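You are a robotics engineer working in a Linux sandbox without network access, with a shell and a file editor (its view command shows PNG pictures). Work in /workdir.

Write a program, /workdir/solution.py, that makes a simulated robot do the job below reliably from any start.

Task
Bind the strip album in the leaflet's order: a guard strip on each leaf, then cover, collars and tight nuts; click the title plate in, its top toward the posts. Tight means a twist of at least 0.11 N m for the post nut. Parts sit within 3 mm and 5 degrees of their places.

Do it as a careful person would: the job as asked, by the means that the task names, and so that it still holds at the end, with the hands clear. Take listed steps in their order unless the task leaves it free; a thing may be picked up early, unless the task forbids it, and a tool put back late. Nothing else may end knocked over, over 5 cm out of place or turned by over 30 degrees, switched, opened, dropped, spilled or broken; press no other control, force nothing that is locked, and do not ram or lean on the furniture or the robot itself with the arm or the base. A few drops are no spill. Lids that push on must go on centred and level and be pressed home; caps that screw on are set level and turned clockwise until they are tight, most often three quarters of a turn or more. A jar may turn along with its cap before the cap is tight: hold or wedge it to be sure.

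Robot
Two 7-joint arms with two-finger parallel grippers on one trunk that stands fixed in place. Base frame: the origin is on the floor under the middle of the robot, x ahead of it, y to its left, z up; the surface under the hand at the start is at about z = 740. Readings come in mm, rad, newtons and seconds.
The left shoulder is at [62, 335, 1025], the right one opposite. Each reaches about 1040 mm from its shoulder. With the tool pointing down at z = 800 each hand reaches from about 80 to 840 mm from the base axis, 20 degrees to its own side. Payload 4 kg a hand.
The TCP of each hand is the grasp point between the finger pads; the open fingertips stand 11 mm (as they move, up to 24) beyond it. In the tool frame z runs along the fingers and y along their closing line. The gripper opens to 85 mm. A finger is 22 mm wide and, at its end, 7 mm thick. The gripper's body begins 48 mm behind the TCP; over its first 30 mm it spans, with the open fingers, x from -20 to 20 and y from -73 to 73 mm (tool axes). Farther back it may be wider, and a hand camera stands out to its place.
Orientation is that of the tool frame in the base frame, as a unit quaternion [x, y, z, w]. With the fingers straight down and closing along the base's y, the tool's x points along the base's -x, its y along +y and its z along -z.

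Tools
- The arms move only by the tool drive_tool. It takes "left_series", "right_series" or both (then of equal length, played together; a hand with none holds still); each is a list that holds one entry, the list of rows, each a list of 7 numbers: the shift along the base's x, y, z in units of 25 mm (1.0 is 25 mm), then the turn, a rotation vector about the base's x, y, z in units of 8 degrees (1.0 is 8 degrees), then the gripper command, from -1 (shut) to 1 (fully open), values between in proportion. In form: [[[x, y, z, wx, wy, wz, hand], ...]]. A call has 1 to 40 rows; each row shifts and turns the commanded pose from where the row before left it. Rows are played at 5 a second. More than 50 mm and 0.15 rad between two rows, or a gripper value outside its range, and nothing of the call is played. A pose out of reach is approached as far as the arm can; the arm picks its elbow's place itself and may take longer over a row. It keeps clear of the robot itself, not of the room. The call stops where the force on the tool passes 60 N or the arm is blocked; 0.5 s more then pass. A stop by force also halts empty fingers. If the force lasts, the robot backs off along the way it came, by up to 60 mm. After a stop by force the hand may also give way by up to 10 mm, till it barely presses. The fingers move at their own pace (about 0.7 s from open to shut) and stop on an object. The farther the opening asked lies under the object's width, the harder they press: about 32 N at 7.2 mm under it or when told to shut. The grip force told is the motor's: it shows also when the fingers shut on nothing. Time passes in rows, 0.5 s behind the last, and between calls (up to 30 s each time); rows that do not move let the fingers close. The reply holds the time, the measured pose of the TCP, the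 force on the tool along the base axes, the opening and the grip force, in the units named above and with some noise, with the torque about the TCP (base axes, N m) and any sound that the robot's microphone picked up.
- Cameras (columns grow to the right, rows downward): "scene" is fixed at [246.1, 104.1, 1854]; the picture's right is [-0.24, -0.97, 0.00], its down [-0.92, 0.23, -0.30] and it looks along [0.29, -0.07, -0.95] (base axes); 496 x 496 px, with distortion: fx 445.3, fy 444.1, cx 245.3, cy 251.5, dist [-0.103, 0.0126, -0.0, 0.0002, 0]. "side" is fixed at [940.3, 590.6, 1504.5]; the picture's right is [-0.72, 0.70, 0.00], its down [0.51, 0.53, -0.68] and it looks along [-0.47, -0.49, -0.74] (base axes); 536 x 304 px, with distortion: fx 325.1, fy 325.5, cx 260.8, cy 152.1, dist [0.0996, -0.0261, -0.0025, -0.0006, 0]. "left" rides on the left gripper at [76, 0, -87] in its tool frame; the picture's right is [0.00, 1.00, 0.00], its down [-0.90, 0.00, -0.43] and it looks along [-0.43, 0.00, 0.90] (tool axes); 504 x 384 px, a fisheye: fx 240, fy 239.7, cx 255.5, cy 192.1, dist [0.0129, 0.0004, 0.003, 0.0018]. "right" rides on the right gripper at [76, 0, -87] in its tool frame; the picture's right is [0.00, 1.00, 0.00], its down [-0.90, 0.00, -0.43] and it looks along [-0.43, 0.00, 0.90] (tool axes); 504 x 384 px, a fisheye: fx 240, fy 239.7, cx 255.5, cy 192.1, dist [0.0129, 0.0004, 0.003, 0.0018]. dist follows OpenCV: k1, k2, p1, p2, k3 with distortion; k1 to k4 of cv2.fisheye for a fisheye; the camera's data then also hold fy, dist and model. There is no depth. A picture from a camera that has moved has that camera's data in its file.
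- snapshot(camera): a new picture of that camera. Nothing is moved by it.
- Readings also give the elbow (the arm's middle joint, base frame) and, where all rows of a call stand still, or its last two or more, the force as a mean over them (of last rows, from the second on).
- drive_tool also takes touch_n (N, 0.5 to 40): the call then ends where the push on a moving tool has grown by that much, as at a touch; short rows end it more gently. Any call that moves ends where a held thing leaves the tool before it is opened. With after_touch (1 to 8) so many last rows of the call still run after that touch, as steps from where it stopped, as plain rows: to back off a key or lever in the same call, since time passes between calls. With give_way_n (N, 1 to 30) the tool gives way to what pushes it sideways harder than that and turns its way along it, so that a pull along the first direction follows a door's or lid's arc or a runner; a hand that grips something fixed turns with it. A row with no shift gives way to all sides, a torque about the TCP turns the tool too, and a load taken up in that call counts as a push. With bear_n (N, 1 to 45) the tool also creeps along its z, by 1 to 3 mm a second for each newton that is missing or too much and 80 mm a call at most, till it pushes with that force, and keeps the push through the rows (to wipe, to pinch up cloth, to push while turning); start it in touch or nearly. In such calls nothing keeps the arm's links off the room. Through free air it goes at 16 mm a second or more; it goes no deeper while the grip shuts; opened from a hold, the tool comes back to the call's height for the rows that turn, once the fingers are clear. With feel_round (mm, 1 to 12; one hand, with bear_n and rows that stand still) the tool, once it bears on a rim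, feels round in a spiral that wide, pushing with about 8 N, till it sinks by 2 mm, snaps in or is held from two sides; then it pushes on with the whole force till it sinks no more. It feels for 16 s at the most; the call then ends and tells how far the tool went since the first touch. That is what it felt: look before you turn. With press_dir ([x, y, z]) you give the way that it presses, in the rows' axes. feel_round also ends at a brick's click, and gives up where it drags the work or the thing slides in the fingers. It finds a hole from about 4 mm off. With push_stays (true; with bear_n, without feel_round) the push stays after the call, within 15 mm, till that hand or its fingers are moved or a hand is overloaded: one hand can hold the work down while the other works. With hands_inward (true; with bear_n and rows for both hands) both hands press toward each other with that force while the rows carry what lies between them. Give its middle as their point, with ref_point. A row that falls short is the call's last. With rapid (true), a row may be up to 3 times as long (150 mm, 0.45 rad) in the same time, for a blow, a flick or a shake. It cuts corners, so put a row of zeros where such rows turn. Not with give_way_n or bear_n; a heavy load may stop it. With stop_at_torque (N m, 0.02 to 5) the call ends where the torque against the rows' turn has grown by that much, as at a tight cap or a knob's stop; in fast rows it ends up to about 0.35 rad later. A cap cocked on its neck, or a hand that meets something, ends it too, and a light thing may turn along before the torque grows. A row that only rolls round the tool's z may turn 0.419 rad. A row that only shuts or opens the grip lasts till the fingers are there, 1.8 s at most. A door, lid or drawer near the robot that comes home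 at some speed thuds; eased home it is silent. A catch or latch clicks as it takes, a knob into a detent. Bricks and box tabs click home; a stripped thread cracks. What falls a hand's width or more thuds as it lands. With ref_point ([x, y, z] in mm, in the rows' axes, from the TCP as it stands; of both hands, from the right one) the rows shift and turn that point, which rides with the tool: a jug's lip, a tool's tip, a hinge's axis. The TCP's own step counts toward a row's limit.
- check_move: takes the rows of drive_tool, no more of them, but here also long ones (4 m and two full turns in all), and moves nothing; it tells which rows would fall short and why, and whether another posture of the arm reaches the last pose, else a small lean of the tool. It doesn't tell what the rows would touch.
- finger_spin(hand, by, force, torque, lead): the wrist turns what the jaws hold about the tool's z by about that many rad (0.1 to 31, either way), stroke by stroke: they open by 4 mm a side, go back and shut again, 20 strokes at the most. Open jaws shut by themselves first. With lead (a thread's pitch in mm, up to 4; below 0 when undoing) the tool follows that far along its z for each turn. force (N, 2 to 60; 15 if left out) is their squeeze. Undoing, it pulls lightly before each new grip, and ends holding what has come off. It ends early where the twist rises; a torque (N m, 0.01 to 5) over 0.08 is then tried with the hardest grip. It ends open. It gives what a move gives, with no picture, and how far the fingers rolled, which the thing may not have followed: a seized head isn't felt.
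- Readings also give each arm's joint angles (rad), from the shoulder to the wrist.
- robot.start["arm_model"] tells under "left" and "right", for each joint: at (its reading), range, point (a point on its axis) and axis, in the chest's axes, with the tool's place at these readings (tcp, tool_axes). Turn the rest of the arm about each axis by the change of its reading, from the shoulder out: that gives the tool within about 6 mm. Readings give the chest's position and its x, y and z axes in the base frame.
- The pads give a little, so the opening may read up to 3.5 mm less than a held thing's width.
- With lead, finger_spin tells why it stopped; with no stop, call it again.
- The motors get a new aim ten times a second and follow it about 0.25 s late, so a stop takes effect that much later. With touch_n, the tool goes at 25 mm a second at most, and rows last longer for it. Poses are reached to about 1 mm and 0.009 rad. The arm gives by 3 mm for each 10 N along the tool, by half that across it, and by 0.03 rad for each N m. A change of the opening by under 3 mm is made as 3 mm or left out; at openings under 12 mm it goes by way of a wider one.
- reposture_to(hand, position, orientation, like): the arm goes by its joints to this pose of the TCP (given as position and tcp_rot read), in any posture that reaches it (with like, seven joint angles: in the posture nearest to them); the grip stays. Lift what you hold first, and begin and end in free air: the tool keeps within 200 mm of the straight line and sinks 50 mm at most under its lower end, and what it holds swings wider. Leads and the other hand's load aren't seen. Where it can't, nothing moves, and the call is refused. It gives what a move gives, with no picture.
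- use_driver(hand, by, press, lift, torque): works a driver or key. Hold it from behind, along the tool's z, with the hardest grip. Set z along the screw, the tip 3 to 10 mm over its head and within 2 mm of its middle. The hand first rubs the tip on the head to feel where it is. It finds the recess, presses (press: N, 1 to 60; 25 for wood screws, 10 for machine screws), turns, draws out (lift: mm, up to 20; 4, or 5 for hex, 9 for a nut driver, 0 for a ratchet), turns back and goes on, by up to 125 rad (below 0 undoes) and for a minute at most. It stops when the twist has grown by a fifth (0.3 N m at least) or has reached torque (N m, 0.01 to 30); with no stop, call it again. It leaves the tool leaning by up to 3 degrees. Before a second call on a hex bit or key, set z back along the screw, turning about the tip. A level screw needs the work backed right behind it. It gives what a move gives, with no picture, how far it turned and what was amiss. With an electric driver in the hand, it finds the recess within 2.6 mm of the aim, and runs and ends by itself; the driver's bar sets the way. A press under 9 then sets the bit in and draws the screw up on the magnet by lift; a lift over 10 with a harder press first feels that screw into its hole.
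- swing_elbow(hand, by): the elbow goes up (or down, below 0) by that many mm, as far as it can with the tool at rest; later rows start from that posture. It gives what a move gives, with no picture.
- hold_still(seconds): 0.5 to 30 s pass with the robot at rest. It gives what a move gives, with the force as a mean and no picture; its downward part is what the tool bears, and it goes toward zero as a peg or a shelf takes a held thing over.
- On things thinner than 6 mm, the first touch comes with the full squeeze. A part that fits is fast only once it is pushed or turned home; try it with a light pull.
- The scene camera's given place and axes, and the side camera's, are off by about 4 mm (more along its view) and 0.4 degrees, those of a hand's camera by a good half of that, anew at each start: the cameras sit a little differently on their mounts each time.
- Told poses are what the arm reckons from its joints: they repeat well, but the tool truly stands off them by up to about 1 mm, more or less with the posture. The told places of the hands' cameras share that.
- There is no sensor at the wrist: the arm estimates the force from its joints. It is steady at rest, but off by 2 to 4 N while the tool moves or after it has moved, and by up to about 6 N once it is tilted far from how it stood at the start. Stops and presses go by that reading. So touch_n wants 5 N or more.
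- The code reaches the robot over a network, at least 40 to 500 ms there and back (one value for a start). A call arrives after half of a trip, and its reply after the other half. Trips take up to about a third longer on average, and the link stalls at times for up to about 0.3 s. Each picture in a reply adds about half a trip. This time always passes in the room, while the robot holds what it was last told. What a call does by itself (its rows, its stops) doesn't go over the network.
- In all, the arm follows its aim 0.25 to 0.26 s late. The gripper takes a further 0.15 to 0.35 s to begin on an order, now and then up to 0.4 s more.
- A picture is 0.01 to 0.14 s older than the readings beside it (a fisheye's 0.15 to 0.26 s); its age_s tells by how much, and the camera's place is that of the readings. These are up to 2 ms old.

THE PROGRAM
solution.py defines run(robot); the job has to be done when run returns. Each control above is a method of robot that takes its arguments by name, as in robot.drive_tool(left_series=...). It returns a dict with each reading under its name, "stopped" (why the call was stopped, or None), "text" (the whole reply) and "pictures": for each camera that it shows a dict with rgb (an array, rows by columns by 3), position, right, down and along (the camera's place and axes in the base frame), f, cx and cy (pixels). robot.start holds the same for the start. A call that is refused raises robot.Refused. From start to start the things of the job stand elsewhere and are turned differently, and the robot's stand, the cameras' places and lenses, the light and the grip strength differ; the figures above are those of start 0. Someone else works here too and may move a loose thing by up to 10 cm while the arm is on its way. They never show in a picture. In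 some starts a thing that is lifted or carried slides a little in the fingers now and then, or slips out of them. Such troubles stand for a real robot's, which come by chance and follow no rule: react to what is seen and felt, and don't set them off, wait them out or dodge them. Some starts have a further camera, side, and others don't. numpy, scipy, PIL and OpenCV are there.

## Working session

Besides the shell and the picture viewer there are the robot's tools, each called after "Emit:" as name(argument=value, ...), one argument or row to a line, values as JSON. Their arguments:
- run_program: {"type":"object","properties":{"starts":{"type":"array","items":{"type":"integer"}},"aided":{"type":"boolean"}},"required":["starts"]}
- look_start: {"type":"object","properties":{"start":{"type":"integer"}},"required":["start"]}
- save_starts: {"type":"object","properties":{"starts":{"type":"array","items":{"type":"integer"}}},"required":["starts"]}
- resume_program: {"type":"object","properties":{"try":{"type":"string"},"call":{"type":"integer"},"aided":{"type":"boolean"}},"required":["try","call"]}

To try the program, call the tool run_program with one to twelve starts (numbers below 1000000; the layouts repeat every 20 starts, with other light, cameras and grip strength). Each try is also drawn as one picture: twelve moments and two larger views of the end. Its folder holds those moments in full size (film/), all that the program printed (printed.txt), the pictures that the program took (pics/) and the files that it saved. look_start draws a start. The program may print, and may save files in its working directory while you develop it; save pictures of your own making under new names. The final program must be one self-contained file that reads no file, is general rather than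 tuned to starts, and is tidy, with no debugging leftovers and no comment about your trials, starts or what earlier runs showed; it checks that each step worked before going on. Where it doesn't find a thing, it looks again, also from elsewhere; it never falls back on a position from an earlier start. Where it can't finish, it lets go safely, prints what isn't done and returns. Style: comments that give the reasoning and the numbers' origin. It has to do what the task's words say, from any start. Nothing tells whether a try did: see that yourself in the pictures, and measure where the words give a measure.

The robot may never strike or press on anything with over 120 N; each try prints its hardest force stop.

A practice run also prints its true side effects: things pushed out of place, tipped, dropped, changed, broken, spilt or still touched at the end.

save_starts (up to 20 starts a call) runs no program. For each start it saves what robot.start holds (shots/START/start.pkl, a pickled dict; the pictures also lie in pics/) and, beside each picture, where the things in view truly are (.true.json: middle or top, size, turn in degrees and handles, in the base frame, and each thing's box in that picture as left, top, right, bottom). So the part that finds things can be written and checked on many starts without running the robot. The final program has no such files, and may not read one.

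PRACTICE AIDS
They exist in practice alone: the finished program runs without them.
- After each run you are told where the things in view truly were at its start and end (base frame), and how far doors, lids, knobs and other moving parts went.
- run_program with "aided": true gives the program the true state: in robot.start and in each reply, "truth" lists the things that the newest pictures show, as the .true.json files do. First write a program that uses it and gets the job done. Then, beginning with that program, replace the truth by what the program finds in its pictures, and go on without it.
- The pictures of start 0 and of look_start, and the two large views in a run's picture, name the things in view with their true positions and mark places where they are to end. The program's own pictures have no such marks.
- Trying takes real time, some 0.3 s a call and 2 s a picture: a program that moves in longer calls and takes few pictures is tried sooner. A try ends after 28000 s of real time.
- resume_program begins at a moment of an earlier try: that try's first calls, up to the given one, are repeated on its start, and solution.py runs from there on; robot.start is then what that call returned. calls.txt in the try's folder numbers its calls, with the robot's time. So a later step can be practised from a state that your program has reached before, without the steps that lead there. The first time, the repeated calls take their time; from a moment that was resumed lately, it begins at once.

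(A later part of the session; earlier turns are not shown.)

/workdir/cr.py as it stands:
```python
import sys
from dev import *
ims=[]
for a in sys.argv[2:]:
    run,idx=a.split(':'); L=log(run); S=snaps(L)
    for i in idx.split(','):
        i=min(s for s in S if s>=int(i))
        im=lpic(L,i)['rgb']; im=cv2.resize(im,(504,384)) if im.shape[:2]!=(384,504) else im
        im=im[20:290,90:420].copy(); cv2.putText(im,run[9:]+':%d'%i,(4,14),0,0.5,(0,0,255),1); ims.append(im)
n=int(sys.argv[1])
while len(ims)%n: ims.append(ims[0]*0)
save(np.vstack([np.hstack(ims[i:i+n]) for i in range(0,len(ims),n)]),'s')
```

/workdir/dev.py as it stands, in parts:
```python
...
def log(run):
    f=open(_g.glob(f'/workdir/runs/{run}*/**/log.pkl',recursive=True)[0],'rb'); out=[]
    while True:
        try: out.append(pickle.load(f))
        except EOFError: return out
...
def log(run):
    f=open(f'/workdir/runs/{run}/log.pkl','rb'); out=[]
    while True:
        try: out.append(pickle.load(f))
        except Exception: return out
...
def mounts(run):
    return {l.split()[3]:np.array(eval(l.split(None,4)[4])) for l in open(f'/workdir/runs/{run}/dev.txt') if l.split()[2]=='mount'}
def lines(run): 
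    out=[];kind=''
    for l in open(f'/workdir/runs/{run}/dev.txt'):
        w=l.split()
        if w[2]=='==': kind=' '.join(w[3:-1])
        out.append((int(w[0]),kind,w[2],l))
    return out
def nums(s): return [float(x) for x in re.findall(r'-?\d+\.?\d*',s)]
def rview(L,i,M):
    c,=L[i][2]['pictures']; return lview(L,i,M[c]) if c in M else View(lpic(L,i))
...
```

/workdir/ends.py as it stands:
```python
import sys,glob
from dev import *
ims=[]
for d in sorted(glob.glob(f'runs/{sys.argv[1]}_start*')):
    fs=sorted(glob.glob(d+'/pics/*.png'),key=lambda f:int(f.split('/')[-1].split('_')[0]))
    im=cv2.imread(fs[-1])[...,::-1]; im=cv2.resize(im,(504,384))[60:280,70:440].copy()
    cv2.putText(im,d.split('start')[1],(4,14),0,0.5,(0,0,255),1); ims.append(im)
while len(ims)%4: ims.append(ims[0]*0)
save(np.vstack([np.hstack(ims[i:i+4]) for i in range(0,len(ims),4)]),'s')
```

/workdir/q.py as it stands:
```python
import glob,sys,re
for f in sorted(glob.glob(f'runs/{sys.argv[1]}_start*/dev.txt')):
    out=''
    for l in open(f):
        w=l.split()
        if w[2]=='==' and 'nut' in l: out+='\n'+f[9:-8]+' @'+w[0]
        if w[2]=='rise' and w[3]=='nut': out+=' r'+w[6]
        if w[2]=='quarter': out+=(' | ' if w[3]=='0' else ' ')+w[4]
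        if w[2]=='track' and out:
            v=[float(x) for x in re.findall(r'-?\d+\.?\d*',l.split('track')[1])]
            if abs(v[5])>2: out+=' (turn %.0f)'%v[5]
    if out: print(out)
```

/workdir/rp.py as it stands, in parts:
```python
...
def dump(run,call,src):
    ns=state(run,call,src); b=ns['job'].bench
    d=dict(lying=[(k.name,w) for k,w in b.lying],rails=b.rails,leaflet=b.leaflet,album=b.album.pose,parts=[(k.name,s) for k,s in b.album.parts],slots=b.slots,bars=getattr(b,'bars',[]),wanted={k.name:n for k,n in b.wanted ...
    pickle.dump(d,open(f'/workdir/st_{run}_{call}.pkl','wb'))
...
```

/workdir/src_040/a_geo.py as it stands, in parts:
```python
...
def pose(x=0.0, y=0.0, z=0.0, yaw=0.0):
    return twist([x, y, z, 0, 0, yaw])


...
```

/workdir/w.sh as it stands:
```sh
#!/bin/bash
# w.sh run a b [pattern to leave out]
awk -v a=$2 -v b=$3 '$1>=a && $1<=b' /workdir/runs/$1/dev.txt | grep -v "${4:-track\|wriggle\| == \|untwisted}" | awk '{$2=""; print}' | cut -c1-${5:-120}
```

```bash
cd /workdir && awk '/== nut/{c++} c>=1 && c<=5' runs/040_start233/dev.txt | grep -v quarter | cut -c1-220 | head -150
```

```text
392 795s == nut 0
392 795s   plan left [445.0 85.0 764.6 y150.0 t0.0] [0.0 0.0 24.6 0.0 0.0 150.0] -0.4 31.0
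395 805s   measure nut [443.8 84.9 740.0 y-0.0 t0.0] 0.9 40
395 805s   plan left [443.8 84.9 764.6 y150.0 t0.0] [0.0 0.0 24.6 0.0 0.0 150.0] -1.4 31.0
397 808s   measure nut [444.1 85.0 740.0 y-0.0 t0.0] 0.88 40
397 808s   agree [444.1 85.0 740.0 y-0.0 t0.0] 0.4
397 808s   plan left [444.1 85.0 764.6 y150.0 t0.0] [0.0 0.0 24.6 0.0 0.0 150.0] -1.4 31.0
399 812s   feel left [-0.0 0.1 -0.3 0.3 -0.1 -0.2] False
400 814s   grip left nut 20.8 [0.2 -0.0 -24.6 0.0 0.0 0.0]
402 817s TROUBLE the nut is not in the fingers
402 817s == nut 0
403 818s   plan left [574.7 89.3 815.6 y-174.8 t0.0] [0.0 0.0 24.6 0.0 0.0 0.0] 18.8 31.0
405 820s   measure nut [579.6 57.1 791.0 y-174.8 t0.0] 0.45 40
411 829s around nut [(0.95, '[497.2 41.8 740.0 y-0.0 t0.0]'), (0.83, '[534.7 76.8 740.0 y-0.0 t0.0]'), (0.37, '[554.8 81.5 791.0 y-85.1 t0.0]'), (0.26, '[595.3 19.8 791.0 y-85.1 t0.0]')]
411 829s   plan left [497.2 41.8 764.6 y150.0 t0.0] [0.0 0.0 24.6 0.0 0.0 150.0] -1.2 31.0
413 833s   measure nut [498.0 42.6 740.0 y-0.0 t0.0] 0.85 40
413 833s   plan left [498.0 42.6 764.6 y150.0 t0.0] [0.0 0.0 24.6 0.0 0.0 150.0] -1.2 31.0
415 836s   measure nut [497.0 42.8 740.0 y-0.0 t0.0] 0.95 40
415 836s   agree [496.9 42.8 740.0 y-0.0 t0.0] 1.1
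415 836s   plan left [496.9 42.8 764.6 y150.0 t0.0] [0.0 0.0 24.6 0.0 0.0 150.0] -1.2 31.0
417 839s   feel left [-0.3 -0.0 -0.2 -0.1 -0.3 -0.4] False
418 842s   grip left nut 20.5 [0.2 -0.0 -24.5 0.0 0.0 0.0]
421 845s   load [-0.1 0.2 0.0 -0.0 -0.0 0.0] 1.0 20.5
421 845s   measure cover [590.0 39.2 783.9 y-84.8 t0.0] 0.99 153
421 845s   track [0.2 1.4 -0.1 0.0 0.0 0.3] posts [-0.1 -0.6 0.0 0.0 0.0 0.3] 0.86 77
423 849s   load [-0.3 0.1 0.0 0.0 0.0 0.0] 0.83 20.5
425 854s   feel left [-0.2 0.2 9.0 0.0 -0.0 -0.0] True
426 859s   wriggle [0.1 -0.0 3.0 -0.1 -0.1 0.0]
432 878s   measure cover [589.8 39.4 783.7 y-83.8 t0.0] 0.95 145
432 878s   track [-0.1 0.3 -0.3 0.0 0.0 0.6] posts [0.3 -0.9 0.1 0.0 0.0 -0.1] 0.95 63
432 878s   rise nut [0.1 0.1 4.8 0.0 0.0 -0.0] 0.9
434 886s   feel left [-0.1 -0.7 0.3 -0.1 -0.2 -0.2] False
481 1018s   measure cover [586.9 39.6 783.9 y-87.0 t0.0] 0.84 145
481 1018s   track [-0.8 -2.0 -0.1 0.0 0.0 -3.1] posts [-0.0 -1.1 0.1 0.0 0.0 -0.4] 0.95 63
481 1018s   rise nut [0.0 0.1 0.8 0.0 0.0 0.0] 0.98
481 1018s == nut 0
483 1028s untwisted left [-0.749, 0.126, -0.082, 2.072, 0.012, 0.944, 0.66] [-0.1 -0.2 -1.1 0.0 -0.0 -0.0]
498 1059s survey nut [(0.87, '[535.0 70.0 740.0 y-0.0 t0.0]'), (0.86, '[605.0 125.0 740.0 y-0.0 t0.0]'), (0.66, '[575.0 120.0 740.0 y-0.0 t0.0]')]
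498 1059s   plan right [535.0 70.0 764.6 y-0.0 t0.0] [0.0 0.0 24.6 0.0 0.0 0.0] 23.8 31.0
499 1067s   astray right [-0.3 -1.4  0.8  0.3 -0.  -0. ]
501 1069s   measure nut [542.5 72.6 740.0 y-0.0 t0.0] 0.62 40
501 1069s   plan right [538.7 72.6 764.8 y-0.0 t9.0] [-3.8 0.0 24.8 -0.0 -9.0 0.0] 44.5 31.0
503 1072s   measure nut [542.8 73.8 740.0 y-0.0 t0.0] 0.7 40
503 1072s   agree [542.8 73.8 740.0 y-0.0 t0.0] 1.2
503 1072s   plan right [539.0 73.8 764.8 y-0.0 t9.0] [-3.8 0.0 24.8 -0.0 -9.0 0.0] 45.7 31.0
505 1077s   feel right [0.4 0.3 0.7 -0.2 0.1 0.1] False
506 1079s TROUBLE the nut is not in the fingers
506 1079s == nut 0
507 1081s   plan right [542.8 74.5 763.3 y0.0 t0.0] [0.0 0.0 23.3 0.0 0.0 0.0] 55.9 31.0
509 1084s   measure nut [544.7 72.5 740.0 y0.0 t0.0] 0.48 40
515 1096s around nut [(0.88, '[530.3 69.5 740.0 y-0.0 t0.0]'), (0.59, '[615.3 69.5 740.0 y-0.0 t0.0]'), (0.41, '[549.4 70.4 791.0 y-87.3 t0.0]'), (0.23, '[589.9 59.8 791.0 y-87.3 t0.0]')]
515 1096s   plan right [530.3 69.5 763.3 y-0.0 t0.0] [0.0 0.0 23.3 0.0 0.0 0.0] 19.0 31.0
516 1103s   astray right [ 1.4 -0.9 -0.5 -0.3 -0.  -0.2]
518 1104s   measure nut [531.1 76.6 740.0 y-0.0 t0.0] 0.5 40
518 1104s   plan left [615.3 69.5 763.3 y180.0 t0.0] [0.0 0.0 23.3 0.0 0.0 180.0] 96.9 31.0
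521 1117s   measure nut [600.3 92.0 791.0 y-0.0 t0.0] 0.72 40
521 1117s   plan left [549.4 70.4 812.8 y152.7 t0.0] [0.0 0.0 21.8 -0.0 -0.0 -120.0] 0.2 31.0
523 1120s   measure nut [529.9 70.3 740.0 y-87.3 t0.0] 0.45 40
539 1157s survey nut [(0.89, '[620.0 85.0 740.0 y-0.0 t0.0]'), (0.8, '[530.0 70.0 740.0 y-0.0 t0.0]'), (0.78, '[622.5 125.0 740.0 y-0.0 t0.0]')]
539 1157s   plan left [620.0 85.0 763.3 y-165.0 t0.0] [0.0 0.0 23.3 -0.0 -0.0 -165.0] 68.1 31.0
541 1164s   measure nut [600.7 90.2 791.1 y-0.0 t0.0] 0.9 40
547 1174s around nut [(0.83, '[528.3 77.1 740.0 y-0.0 t0.0]'), (0.59, '[583.3 94.6 740.0 y-0.0 t0.0]'), (0.44, '[551.7 73.0 791.0 y-87.3 t0.0]'), (0.27, '[591.6 22.3 791.0 y-87.3 t0.0]')]
547 1174s   plan right [528.3 77.1 763.3 y-0.0 t0.0] [0.0 0.0 23.3 0.0 0.0 0.0] 7.5 31.0
549 1186s   astray right [ 1.7 -1.1  0.4 -0.2 -0.1  0. ]
551 1187s   measure nut [530.9 76.1 740.0 y-0.0 t0.0] 0.68 40
551 1187s   plan right [530.9 76.1 763.3 y-0.0 t0.0] [0.0 0.0 23.3 0.0 0.0 0.0] 19.9 31.0
553 1190s   measure nut [526.8 68.1 750.0 y-0.0 t0.0] 0.59 39
553 1190s   agree [526.8 68.1 750.0 y-0.0 t0.0] 8.3
553 1190s   plan left [526.8 68.1 771.8 y180.0 t0.0] [0.0 0.0 21.8 0.0 0.0 180.0] 1.0 31.0
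554 1197s   astray right [-1.1 -0.2 -1.1 -0.   0.3  0. ]
557 1203s   measure nut [530.9 69.7 750.0 y-0.0 t0.0] 0.45 40
557 1203s   plan left [583.3 94.6 763.3 y90.0 t0.0] [0.0 0.0 23.3 0.0 0.0 90.0] 133.4 31.0
558 1209s   astray left [-1.5 -0.5  0.  -0.2  0.2  0.2]
560 1210s   measure nut [605.9 92.6 791.0 y-0.0 t0.0] 0.75 40
560 1210s   plan left [551.7 73.0 812.8 y152.7 t0.0] [0.0 -0.0 21.8 -0.0 -0.0 -120.0] 0.1 31.0
562 1214s   measure nut [529.3 70.7 740.0 y-87.3 t0.0] 0.57 40
562 1214s   plan left [529.3 70.7 763.3 y2.7 t0.0] [-0.0 -0.0 23.3 0.0 0.0 90.0] 7.3 31.0
564 1220s   measure nut [529.5 75.1 750.0 y-87.3 t0.0] 0.57 40
564 1220s   agree [529.5 75.1 750.0 y-87.3 t0.0] 5.9
564 1220s   plan left [529.5 75.1 771.8 y2.7 t0.0] [0.0 -0.0 21.8 0.0 0.0 90.0] 15.1 31.0
566 1223s   measure nut [530.0 69.7 750.0 y-87.3 t0.0] 0.52 40
582 1261s survey nut [(0.82, '[535.0 75.0 740.0 y-0.0 t0.0]'), (0.69, '[627.5 105.0 740.0 y-0.0 t0.0]'), (0.39, '[895.0 -257.5 740.0 y-0.0 t0.0]')]
582 1261s   plan right [535.0 75.0 763.3 y-0.0 t0.0] [0.0 0.0 23.3 0.0 0.0 0.0] 33.4 31.0
583 1270s   astray right [-1.2  0.7 -1.1  0.1 -0.1 -0.1]
585 1271s   measure nut [533.3 75.5 740.0 y-0.0 t0.0] 0.55 40
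585 1271s   plan left [627.5 105.0 763.3 y-165.0 t0.0] [0.0 0.0 23.3 -0.0 -0.0 -165.0] 9.9 31.0
588 1282s   measure nut [600.2 88.9 791.1 y-0.0 t0.0] 0.82 40
588 1282s TROUBLE no nut is to be seen within reach
588 1282s == nut 0
604 1320s survey nut [(0.93, '[530.0 70.0 740.0 y-0.0 t0.0]'), (0.86, '[605.0 125.0 740.0 y-0.0 t0.0]'), (0.61, '[575.0 120.0 740.0 y-0.0 t0.0]')]
604 1320s   plan right [530.0 70.0 763.3 y-0.0 t0.0] [0.0 0.0 23.3 0.0 0.0 0.0] 18.1 31.0
605 1328s   astray right [-0.5 -1.4  0.7  0.  -0.   0.1]
607 1329s   measure nut [532.6 69.5 740.0 y-0.0 t0.0] 0.62 40
607 1329s   plan right [532.6 69.5 763.3 y-0.0 t0.0] [0.0 0.0 23.3 0.0 0.0 0.0] 24.8 31.0
609 1332s   measure nut [533.0 68.3 740.0 y-0.0 t0.0] 0.5 40
616 1346s around nut [(0.86, '[530.8 69.6 740.0 y-0.0 t0.0]'), (0.48, '[610.8 107.1 740.0 y-0.0 t0.0]'), (0.43, '[552.2 63.0 791.0 y-87.3 t0.0]'), (-0.18, '[599.5 -39.9 791.0 y-87.3 t0.0]')]
616 1346s   plan right [530.8 69.6 763.3 y-0.0 t0.0] [0.0 0.0 23.3 0.0 0.0 0.0] 20.5 31.0
618 1353s   measure nut [533.3 71.2 740.0 y-0.0 t0.0] 0.48 40
618 1353s   plan left [610.8 107.1 763.3 y-150.0 t0.0] [0.0 0.0 23.3 -0.0 -0.0 -150.0] 53.1 31.0
621 1366s   measure nut [601.3 88.3 791.1 y-0.0 t0.0] 0.78 40
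621 1366s   plan left [552.2 63.0 812.8 y167.7 t0.0] [0.0 -0.0 21.8 -0.0 -0.0 -105.0] 1.3 31.0
623 1369s   measure nut [530.4 77.1 740.0 y-87.3 t0.0] 0.52 40
639 1406s survey nut [(0.9, '[620.0 85.0 740.0 y-0.0 t0.0]'), (0.84, '[530.0 67.5 740.0 y-0.0 t0.0]'), (0.74, '[622.5 125.0 740.0 y-0.0 t0.0]')]
639 1406s   plan left [620.0 85.0 763.3 y-165.0 t0.0] [0.0 0.0 23.3 -0.0 -0.0 -165.0] 68.1 31.0
641 1412s   measure nut [600.8 90.3 791.1 y-0.0 t0.0] 1.0 40
641 1412s   plan right [530.0 67.5 763.3 y-0.0 t0.0] [0.0 0.0 23.3 0.0 0.0 0.0] 8.8 31.0
643 1424s   astray right [-1.2 -0.7  0.6  0.2  0.1 -0.1]
645 1425s   measure nut [531.9 71.2 740.0 y-0.0 t0.0] 0.48 40
645 1425s   plan left [622.5 125.0 763.3 y-135.0 t0.0] [0.0 0.0 23.3 -0.0 -0.0 -135.0] 0.8 31.0
646 1432s   astray right [-0.2 -1.  -1.3 -0.1  0.1  0. ]
649 1438s   measure nut [600.9 87.3 791.1 y-0.0 t0.0] 0.58 31
649 1438s TROUBLE no nut is to be seen within reach
```

```bash
cd /workdir && python cr.py 3 040_start233:407,409,501,503,509,518,551,553,564
```

```text
(no output)
```

View /workdir/v/s.png

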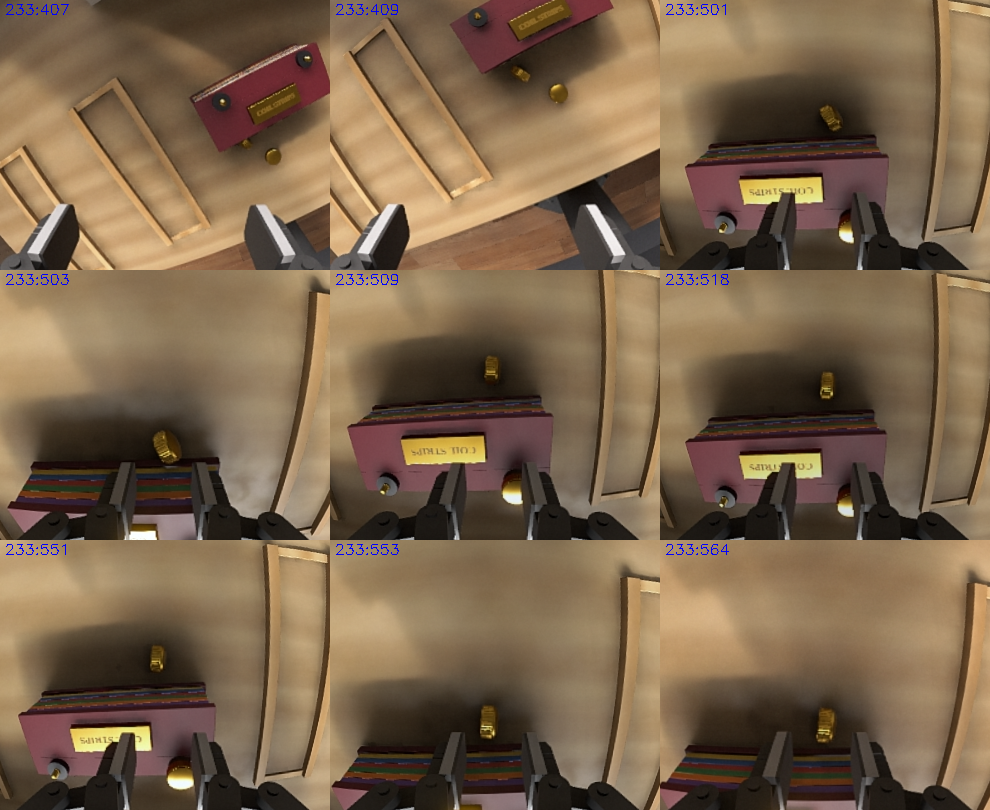

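```bash
cd /workdir && ./w.sh 040_start225 290 325 "wriggle" 150; echo; ./w.sh 040_start230 338 400 "xxx" 150; cat dev.py | head -80; cat xr.py xd.py rp.py
```

```text
291  measure guard strip [457.9 26.1 781.2 y-92.6 t0.6] 0.89 150
291  track [-0.2 0.6 0.2 0.0 0.0 0.1] posts [0.2 -0.5 0.0 0.0 0.0 -0.2] 0.87 52
291  == cover 0
291  plan right [526.0 -380.0 766.0 y76.5 t0.0] [0.0 0.0 16.0 0.0 0.0 0.0] 0.8 68.0
294  measure cover [526.8 -375.4 749.0 y-104.0 t0.8] 0.93 251
294  plan right [526.9 -375.5 765.7 y-104.0 t0.0] [0.0 0.0 16.0 0.0 0.0 -0.0] -0.1 68.0
295  astray right [ 1.3 0.4 0.8 0.1 -0.1 -0.1]
297  measure cover [526.6 -375.5 749.1 y-104.1 t0.3] 0.88 246
297  agree [526.6 -375.3 749.9 y-104.0 t0.0] 0.3
297  plan right [526.6 -375.3 765.9 y-104.0 t0.0] [0.0 -0.0 16.0 0.0 0.0 -0.0] -1.1 68.0
299  feel right [-0.1 -0.4 -0.2 -0.3 -0.0 -0.0] False
300  grip right cover 57.9 [0.1 0.0 -16.2 0.0 0.0 0.0]
302  load [-0.0 0.0 0.1 0.8 -0.2 0.1] 0.98 57.9
302  measure guard strip [457.7 27.0 780.0 y-91.9 t0.0] 0.68 105
302  set down cover [282.2 -155.9 766.1 y-85.5 t0.8]
304  feel right [-0.0 -0.2 0.4 -0.2 -0.1 0.0] True
308  measure guard strip [457.4 26.9 780.0 y-92.2 t0.0] 0.96 150
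308  track [-0.6 -0.0 0.0 0.0 0.0 0.5] posts [-0.0 -0.4 -0.0 0.0 0.0 -0.0] 0.83 53
308  TROUBLE the album was not where it had been
308  == cover 0
308  plan right [281.8 -156.0 766.3 y-85.5 t0.0] [0.0 -0.1 15.9 0.2 0.1 -0.0] 0.1 68.0
310  measure cover [281.9 -156.6 749.1 y-85.5 t0.2] 0.96 250
310  plan right [282.0 -156.6 765.6 y-85.4 t0.0] [0.0 0.0 16.0 0.0 0.0 -0.0] -0.9 68.0
312  measure cover [281.9 -156.5 749.3 y-85.6 t0.4] 0.91 246
312  agree [281.9 -156.4 749.8 y-85.6 t0.0] 0.2
312  plan right [281.9 -156.4 765.8 y-85.6 t0.0] [0.0 0.0 16.0 0.0 0.0 -0.0] -0.9 68.0
314  feel right [-0.0 0.8 -0.2 -0.0 -0.2 0.1] False
315  grip right cover 57.9 [0.1 0.0 -16.0 0.0 0.0 0.0]
317  load [-0.6 0.0 0.4 0.4 -0.0 0.0] 0.94 57.9
317  measure guard strip [457.7 27.0 780.0 y-91.9 t0.0] 0.95 104
317  track [0.1 0.7 0.0 0.0 0.0 0.4] posts [-0.3 -0.4 -0.0 0.0 0.0 -0.1] 0.95 58
319  load [-0.0 0.0 -0.2 0.4 -0.3 -0.0] 0.96 57.9
322  load [0.1 -0.0 -0.2 -0.6 0.1 -0.0] 0.94 57.9
322  entered 59.9
324  feel right [0.1 -0.7 0.5 -0.4 -0.1 0.0] False

338  measure title plate [388.0 -325.7 749.9 y74.1 t0.0] 0.95 58
338  agree [389.4 -320.9 740.0 y74.1 t0.0] 1.3
340  title -0.06
342  title -0.05
344  title -0.15
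346  title -0.17
346  plan right [386.6 -330.6 767.1 y-105.9 t0.0] [10.0 -0.0 27.1 0.0 0.0 -0.0] 29.2 30.0
347  astray right [-1.5 0.5 0.1 0. -0.2 -0.1]
349  feel right [0.1 0.5 6.3 0.1 0.3 -0.1] True
349  TROUBLE something is in the way of the title plate
349  == title plate 0
349  plan right [388.0 -325.7 771.7 y74.1 t0.0] [0.0 -0.0 21.8 0.0 0.0 0.0] 10.6 30.0
351  measure title plate [389.2 -324.8 749.8 y74.3 t0.0] 0.98 58
351  plan right [389.2 -324.8 771.6 y74.3 t0.0] [0.0 -0.0 21.8 0.0 0.0 0.0] 9.6 30.0
353  measure title plate [388.6 -325.3 749.8 y73.7 t0.0] 0.93 58
353  agree [388.5 -325.4 750.0 y73.7 t0.0] 0.9
355  title -0.18
355  plan right [388.5 -325.4 771.8 y-106.3 t0.0] [-0.0 0.0 21.8 0.0 0.0 0.0] 8.8 30.0
357  feel right [0.2 0.4 -0.4 0.1 -0.2 0.3] False
358  grip right title plate 20.0 [-0.1 0.0 -21.6 0.0 0.0 0.0]
360  load [-0.4 -0.1 0.0 -0.0 0.0 0.0] 0.85 20.0
360  measure cover [451.8 30.9 783.9 y-88.4 t0.0] 0.94 156
360  track [0.7 0.1 -0.1 0.0 0.0 0.2] posts [-0.4 0.2 0.0 0.0 0.0 -0.0] 0.74 19
362  load [-0.9 -0.1 0.0 -0.0 0.0 0.0] 0.87 20.0
362  measure cover [452.3 31.6 784.1 y-88.4 t0.0] 0.9 126
362  track [-0.7 0.5 0.1 0.0 0.0 0.0] posts [-0.1 -0.2 0.0 0.0 0.0 -0.3] 0.92 52
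364  feel right [0.3 0.5 15.5 0.2 -0.0 0.0] True
365  wriggle [0.0 0.1 4.6 0.0 0.0 0.2]
367  feel right [0.5 0.6 15.5 -0.0 -0.0 0.0] True
368  wriggle [-0.4 -0.5 4.6 0.2 -0.0 0.2]
370  feel right [0.2 0.1 15.5 -0.0 -0.0 0.0] True
371  wriggle [0.2 0.5 4.6 0.2 -0.0 0.0]
373  feel right [0.5 0.5 15.5 -0.0 -0.0 0.0] True
373  TROUBLE the title plate stays on the rim of its recess
373  == title plate 0
373  set down title plate [343.2 49.5 761.6 y-88.4 t0.0]
375  feel right [-0.5 0.2 2.7 0.2 -0.0 0.0] True
376  plan right [343.2 51.4 769.8 y-88.4 t0.0] [0.0 0.1 27.1 -0.2 0.0 0.0] -0.1 30.0
378  measure title plate [343.1 50.8 742.6 y-86.9 t0.0] 0.91 58
378  plan right [343.1 50.8 769.7 y-86.9 t0.0] [0.0 0.0 27.1 0.0 0.0 0.0] -0.1 30.0
380  measure title plate [343.3 51.3 742.5 y-87.7 t0.0] 1.0 58
380  agree [343.4 50.1 740.0 y-87.7 t0.0] 0.3
382  title 0.11
384  title 0.21
384  plan right [343.4 50.1 767.1 y-87.7 t0.0] [0.0 0.0 27.1 0.0 0.0 0.0] -0.1 30.0
386  feel right [0.1 0.6 0.1 0.2 -0.0 0.3] False
387  grip right title plate 20.0 [-0.0 0.0 -27.4 0.0 0.0 0.0]
389  load [-0.7 0.1 0.0 -0.0 0.0 0.0] 0.83 20.0
389  measure cover [452.5 31.6 783.8 y-88.2 t0.0] 0.92 159
389  track [0.0 0.2 -0.2 0.0 0.0 0.2] posts [-0.1 -0.0 -0.0 0.0 0.0 0.0] 0.89 19
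391  load [-0.2 0.0 0.0 0.0 -0.0 -0.0] 0.83 20.0
391  measure cover [452.8 32.0 784.0 y-88.2 t0.0] 0.97 130
391  track [-0.4 0.3 0.0 0.0 0.0 -0.0] posts [-0.1 -0.4 -0.0 0.0 0.0 0.2] 0.87 52
393  feel right [-0.0 0.3 10.4 -0.1 0.1 0.2] True
397  measure cover [452.7 32.3 784.2 y-88.3 t0.0] 0.89 186
397  track [-0.4 -0.1 0.2 0.0 0.0 -0.0] posts [0.3 -0.5 -0.1 0.0 0.0 -0.1] 0.87 70
397  rise title plate [0.2 -0.1 2.7 0.0 0.0 0.3] 0.97
399  title 0.22
import sys; sys.path.insert(0,'/workdir')
from lib0 import *
import glob as _g
for _f in sorted(_g.glob('/workdir/src/[a-y]_*.py')): exec(compile(open(_f).read(),_f,'exec'))
def qpose(p,q):
    t=np.eye(4); t[:3,:3]=Rotation.from_quat(q).as_matrix(); t[:3,3]=p; return t
def mount_of(s,h):
    d=load(s); return inv(qpose(d[h+'_position'],d[h+'_tcp_rot']))@View(d['pictures'][h]).told
def draw(v,items,k=2,mask=True):
    im=v.rgb.astype(np.uint8).copy()
    if mask: im[cv2.morphologyEx(v.clear,cv2.MORPH_GRADIENT,np.ones((2,2)))>0]=(255,0,255)
    im=up(im,k).copy()
    for model,T in items:
        e=model(apply(inv(T),v.pose[:3,3])); P=apply(T,e[:,:3]); ok=v.sees(P)
        for u in v.project(P[ok]): cv2.circle(im,tuple(((u*k+(k-1)/2)*16).astype(int).tolist()),12,(0,255,255),-1,cv2.LINE_AA,4)
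    return im
def fmt(T): return '[%.2f %.2f %.2f yaw %.2f tilt %.2f]'%(*T[:3,3],yaw_of(T),tilt_of(T))
def log(run):
    f=open(_g.glob(f'/workdir/runs/{run}*/**/log.pkl',recursive=True)[0],'rb'); out=[]
    while True:
        try: out.append(pickle.load(f))
        except EOFError: return out
def lpic(L,i,c=None):
    P=L[i][2]['pictures']; p=dict(P[c] if c else list(P.values())[0]); p['rgb']=cv2.imdecode(p['png'],1); return p
np.set_printoptions(suppress=True,linewidth=200)
def lview(L,i,mount):
    c,=L[i][2]['pictures']; j=i
    while c+'_position' not in L[j][2]: j-=1
    r=L[j][2]; return View(lpic(L,i)).ride(qpose(r[c+'_position'],r[c+'_tcp_rot'])@DOWN,mount,r[c+'_finger_gap'])
def crop(v,P,h=40,k=5,im=None):
    u=v.project(np.array(P,float)).round().astype(int); a=np.pad(v.rgb.astype(np.uint8),((h,h),(h,h),(0,0)))
    return up(a[u[1]:u[1]+2*h,u[0]:u[0]+2*h],k)
def dcrop(v,items,P,h=40,k=5):
    u=v.project(np.array(P,float)).round().astype(int).clip(0,[503,383])*k; a=np.pad(draw(v,items,k),((h*k,h*k),(h*k,h*k),(0,0)))
    return a[u[1]:u[1]+2*h*k,u[0]:u[0]+2*h*k]
def log(run):
    f=open(f'/workdir/runs/{run}/log.pkl','rb'); out=[]
    while True:
        try: out.append(pickle.load(f))
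        except Exception: return out
def snaps(L): return [i for i,(n,k,r) in enumerate(L) if n=='snapshot']
def mount0(L,h):
    r=L[0][2]; return inv(qpose(r[h+'_position'],r[h+'_tcp_rot'])@DOWN)@View(lpic(L,0,h)).pose

QUIET=[False]
def note(*a):
    if not QUIET[0]: print(*a)
def six(T): return '['+' '.join('%.1f'%x for x in untwist(T))+']'
import re
def mounts(run):
    return {l.split()[3]:np.array(eval(l.split(None,4)[4])) for l in open(f'/workdir/runs/{run}/dev.txt') if l.split()[2]=='mount'}
def lines(run): 
    out=[];kind=''
    for l in open(f'/workdir/runs/{run}/dev.txt'):
        w=l.split()
        if w[2]=='==': kind=' '.join(w[3:-1])
        out.append((int(w[0]),kind,w[2],l))
    return out
def nums(s): return [float(x) for x in re.findall(r'-?\d+\.?\d*',s)]
def rview(L,i,M):
    c,=L[i][2]['pictures']; return lview(L,i,M[c]) if c in M else View(lpic(L,i))
KINDS={k.name:k for k in (*LEAVES,STRIP,COVER,BOARD,PLATE,COLLAR,NUT)}
def experiment(job):
    b=job.bench; K={k.name:k for k in (*LEAVES,STRIP,COVER,BOARD,PLATE,COLLAR,NUT)}
    def key(f):
        run,call=f[len('/workdir/st_'):-4].rsplit('_',1); r=_load(run)[int(call)][2]
        return abs(r['clock']-R.start['clock'])+sum(np.abs(np.subtract(r[h+'_position'],R.start[h+'_position'])).sum() for h in ('left','right'))
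    f=min(_gl.glob('/workdir/st_*.pkl'),key=key); d=_pk.load(open(f,'rb')); note(f)
    b.lying=[(K[n],w) for n,w in d['lying']]; b.rails,b.leaflet,b.slots,b.bars=d['rails'],d['leaflet'],d['slots'],d['bars']
    job.album=b.album=Album(d['album']); b.album.parts=[(K[n],s) for n,s in d['parts']]; b.wanted=Counter({K[n]:c for n,c in d['wanted'].items()}); b.surveys=1
    for a in b.arms: a.mount=d['mounts'][a.name]; note('mount',a.name,a.mount.tolist())
    job.todo=job.todo[-d['todo']:][:1]; job.prepare=lambda:None
    job.run(); note('DONE'); raise _End
LAST=130
_init=_Rec.__init__
def _i(s,r):
    _init(s,r); s.start=dict(s.start,pictures=_full(_load('023_start6')[0][2])['pictures'])
_Rec.__init__=_i

import random as _rd
DROP={'due':False,'step':None,'left':0}
_grip=Arm.grip
def grip(self,kind,where,width):
    _grip(self,kind,where,width)
    if kind is BOARD: return
    if DROP['step']!=len(job.todo):
        DROP['step']=len(job.todo); DROP['left']=2 if kind is NUT else int(_rd.random()<(0.22 if kind in LEAVES else 0.12 if kind is STRIP else 0.8 if kind is PLATE else 0.5))
    DROP['due']=DROP['left']>0; DROP['skip']=_rd.random()<0.25
Arm.grip=grip
def _drive(s,**kw):
    call=_Rec.__getattr__(s,'drive_tool')
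    if s.clock>2300: note('OUT OF TIME'); raise _End
    (key,(rows,)),=[(k,v) for k,v in kw.items() if k.endswith('series')]
    arm=[a for a in job.bench.arms if key.startswith(a.name)][0]
    if not (DROP['due'] and arm.load): return call(**kw)
    if DROP['skip']: DROP['skip']=False; return call(**kw)
    DROP['due']=False; DROP['left']-=1
    n=len(rows); g=rows[0][6]; k=_rd.randint(1,min(n,26)); rows=rows+[[0.0]*6+[g]]*6
    rep=dict(call(**{key:[rows[:k]+[r[:6]+[min(1,g+0.45)] for r in rows[k:k+4]]+[[0.0]*6+[min(1,g+0.45)]]+[[0.0]*6+[g]]*3]}))
    note('DROP',arm.load.name,k,n); rep['stopped']='lost'; return rep
_Rec.drive_tool=_drive
def experiment(job):
    _rd.seed(sum(R.start['right_position'])+R.start['pictures']['scene']['f']); b=job.bench
    job.prepare(); low=0
    while job.todo:
        kind,seats=job.todo[0]
        if kind is not NUT: seats=[pose(z=-low)@s for s in seats]
        taken=[seat for other,seat in job.album.parts if other is kind and kind.round]
        for i in range(12):
            try: job.add(kind,[s for s in seats if all(apart(s,t)>1 for t in taken)]); note('OK',kind.name,i) if i else 0; break
            except Trouble as t:
                note('TROUBLE',t)
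                if 'to be seen' in str(t) or i==11:
                    note('FAILED',kind.name); b.recover(); job.seat=None; b.wanted[kind]-=1; b.attempts=[]
                    if kind is COVER or 'album' in str(t): return
                    if kind in LEAVES: low+=6; job.todo.pop(0); b.wanted[STRIP]-=1
                    break
        job.todo.pop(0)
        if kind is PLATE: b.survey()
    note('DONE')
"""offline replay: state(run,call,src) -> module namespace with job"""
import glob,os,pickle,numpy as np
def state(run,call,src='src'):
    ns={}; code=''.join(open(f).read() for f in sorted(glob.glob(f'/workdir/{src}/[a-z]_*.py')))
    code+=open(os.environ['X']).read() if 'X' in os.environ else ''
    exec(compile(code,'sol','exec'),ns); ns['REPLAY']=(run,call); ns['LAST']=call; ns['note']=lambda *a:None
    class Rb:
        class Refused(Exception): pass
    ns['run'](Rb()); return ns
def dump(run,call,src):
    ns=state(run,call,src); b=ns['job'].bench
    d=dict(lying=[(k.name,w) for k,w in b.lying],rails=b.rails,leaflet=b.leaflet,album=b.album.pose,parts=[(k.name,s) for k,s in b.album.parts],slots=b.slots,bars=getattr(b,'bars',[]),wanted={k.name:n for k,n in b.wanted.items()},mounts={a.name:a.mount for a in b.arms},todo=len(ns['job'].todo))
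    pickle.dump(d,open(f'/workdir/st_{run}_{call}.pkl','wb'))
if __name__=='__main__':
    import sys; dump(sys.argv[1],int(sys.argv[2]),sys.argv[3])
```

```bash
cd /workdir && python ends.py 040 && python q.py 040 | tail -30
```

```text
start229 @398 r4.5 | 0.3 0.2 0.4 0.1 | 0.2 0.2 0.2 0.8 | 3.8 r0.6
start229 @470 r4.6 | 0.3 0.3 0.3 0.2 | 0.2 0.1 0.4 1.8 | 3.2 (turn -12) r0.7

start230 @465 r6.2 | 1.7 | 0.9 0.5 0.4 0.2 | 0.4 0.5 1.1 3.3 r1.1
start230 @538 r6.1 | 1.0 0.2 0.1 0.2 | 0.4 0.1 0.3 0.8 | 4.3 r-0.2

start232 @439 r5.0 r3.6 | 0.2 0.1 0.3 0.2 | 0.1 0.3 0.3 1.3 | 3.8 r1.2
start232 @512 r4.6 | 0.2 0.3 0.5 0.3 | 0.3 0.6 0.3 0.7 | 4.4 r-0.2

start233 @392
start233 @402 r4.8 | 0.2 0.2 0.2 0.4 | 0.2 0.2 0.1 0.9 | 3.6 (turn -3) r0.8
start233 @481
start233 @506
start233 @588
start233 @649
start233 @705
start233 @760
start233 @818
start233 @877
start233 @935
start233 @992
start233 @1044
start233 @1098

start234 @393 r3.8 | 1.5 0.4 0.0 0.2 | 0.2 0.2 0.5 2.0 | 4.5 (turn -2) r0.1
start234 @465 r4.5 | 0.8 0.1 0.3 0.2 | 0.2 0.1 0.2 1.2 | 4.8 r3.2 r4.7 r0.2

start251 @398 r4.9 | 0.9 0.1 0.1 0.4 | 0.1 0.1 0.3 0.7 | 3.8 r1.4
start251 @470 r4.5 | 1.6 | 0.2 0.5 0.3 0.1 | 0.3 0.2 1.5 2.9 (turn -2) r0.8
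```

View /workdir/v/s.png

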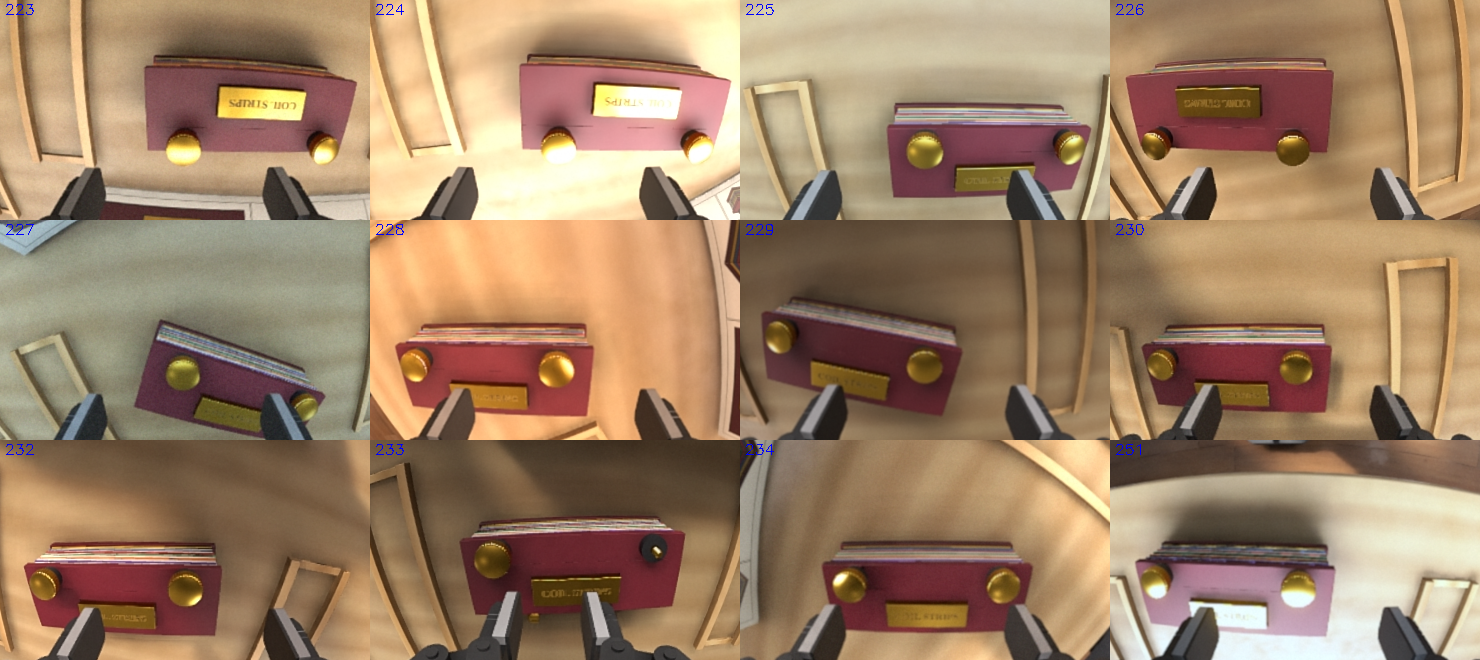

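```bash
cd /workdir && cat > mkround.py <<'E'
from dev import *
import glob,os
from multiprocessing import Pool
def one(run):
    out=[]
    try:
        L=log(run); M=mounts(run)
    except Exception: return out
    for n,kind,what,l in lines(run):
        if what=='measure' and l.split()[3] in('nut','collar') and n<len(L) and L[n][0]=='snapshot':
            x=nums(l.split(None,4)[4]); v=rview(L,n,M); v.rgb=v.rgb.astype(np.uint8)
            out.append((run,n,l.split()[3],pose(*x[:4]),x[5],v.__dict__))
    return out
runs=[os.path.basename(r) for p in('036','035','039','040','031') for r in sorted(glob.glob(f'runs/{p}_*'))]
with Pool(6) as P: A=sum(P.map(one,runs),[])
pickle.dump(A,open('ROUND.pkl','wb')); print(len(A), Counter((a[0],a[2]) for a in A).most_common(20))
E
nproc; free -g | head -2; time python mkround.py
```

```text
2
               total        used        free      shared  buff/cache   available
Mem:               3           0           3           0           0           3
978 [(('035_start211', 'nut'), 101), (('040_start233', 'nut'), 91), (('039_start231', 'nut'), 61), (('031_start53', 'nut'), 26), (('036_start77', 'nut'), 21), (('031_start42', 'nut'), 21), (('036_start78', 'nut'), 20), (('036_start73', 'nut'), 19), (('031_start48', 'nut'), 18), (('036_start66', 'nut'), 17), (('036_start76', 'nut'), 17), (('031_start51', 'nut'), 16), (('036_start71', 'nut'), 14), (('036_start74', 'collar'), 13), (('036_start74', 'nut'), 13), (('031_start43', 'nut'), 13), (('031_start56', 'nut'), 13), (('036_start73', 'collar'), 12), (('031_start43', 'collar'), 12), (('031_start49', 'collar'), 12)]
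real	0m10.254s
user	0m12.545s
sys	0m4.948s
```

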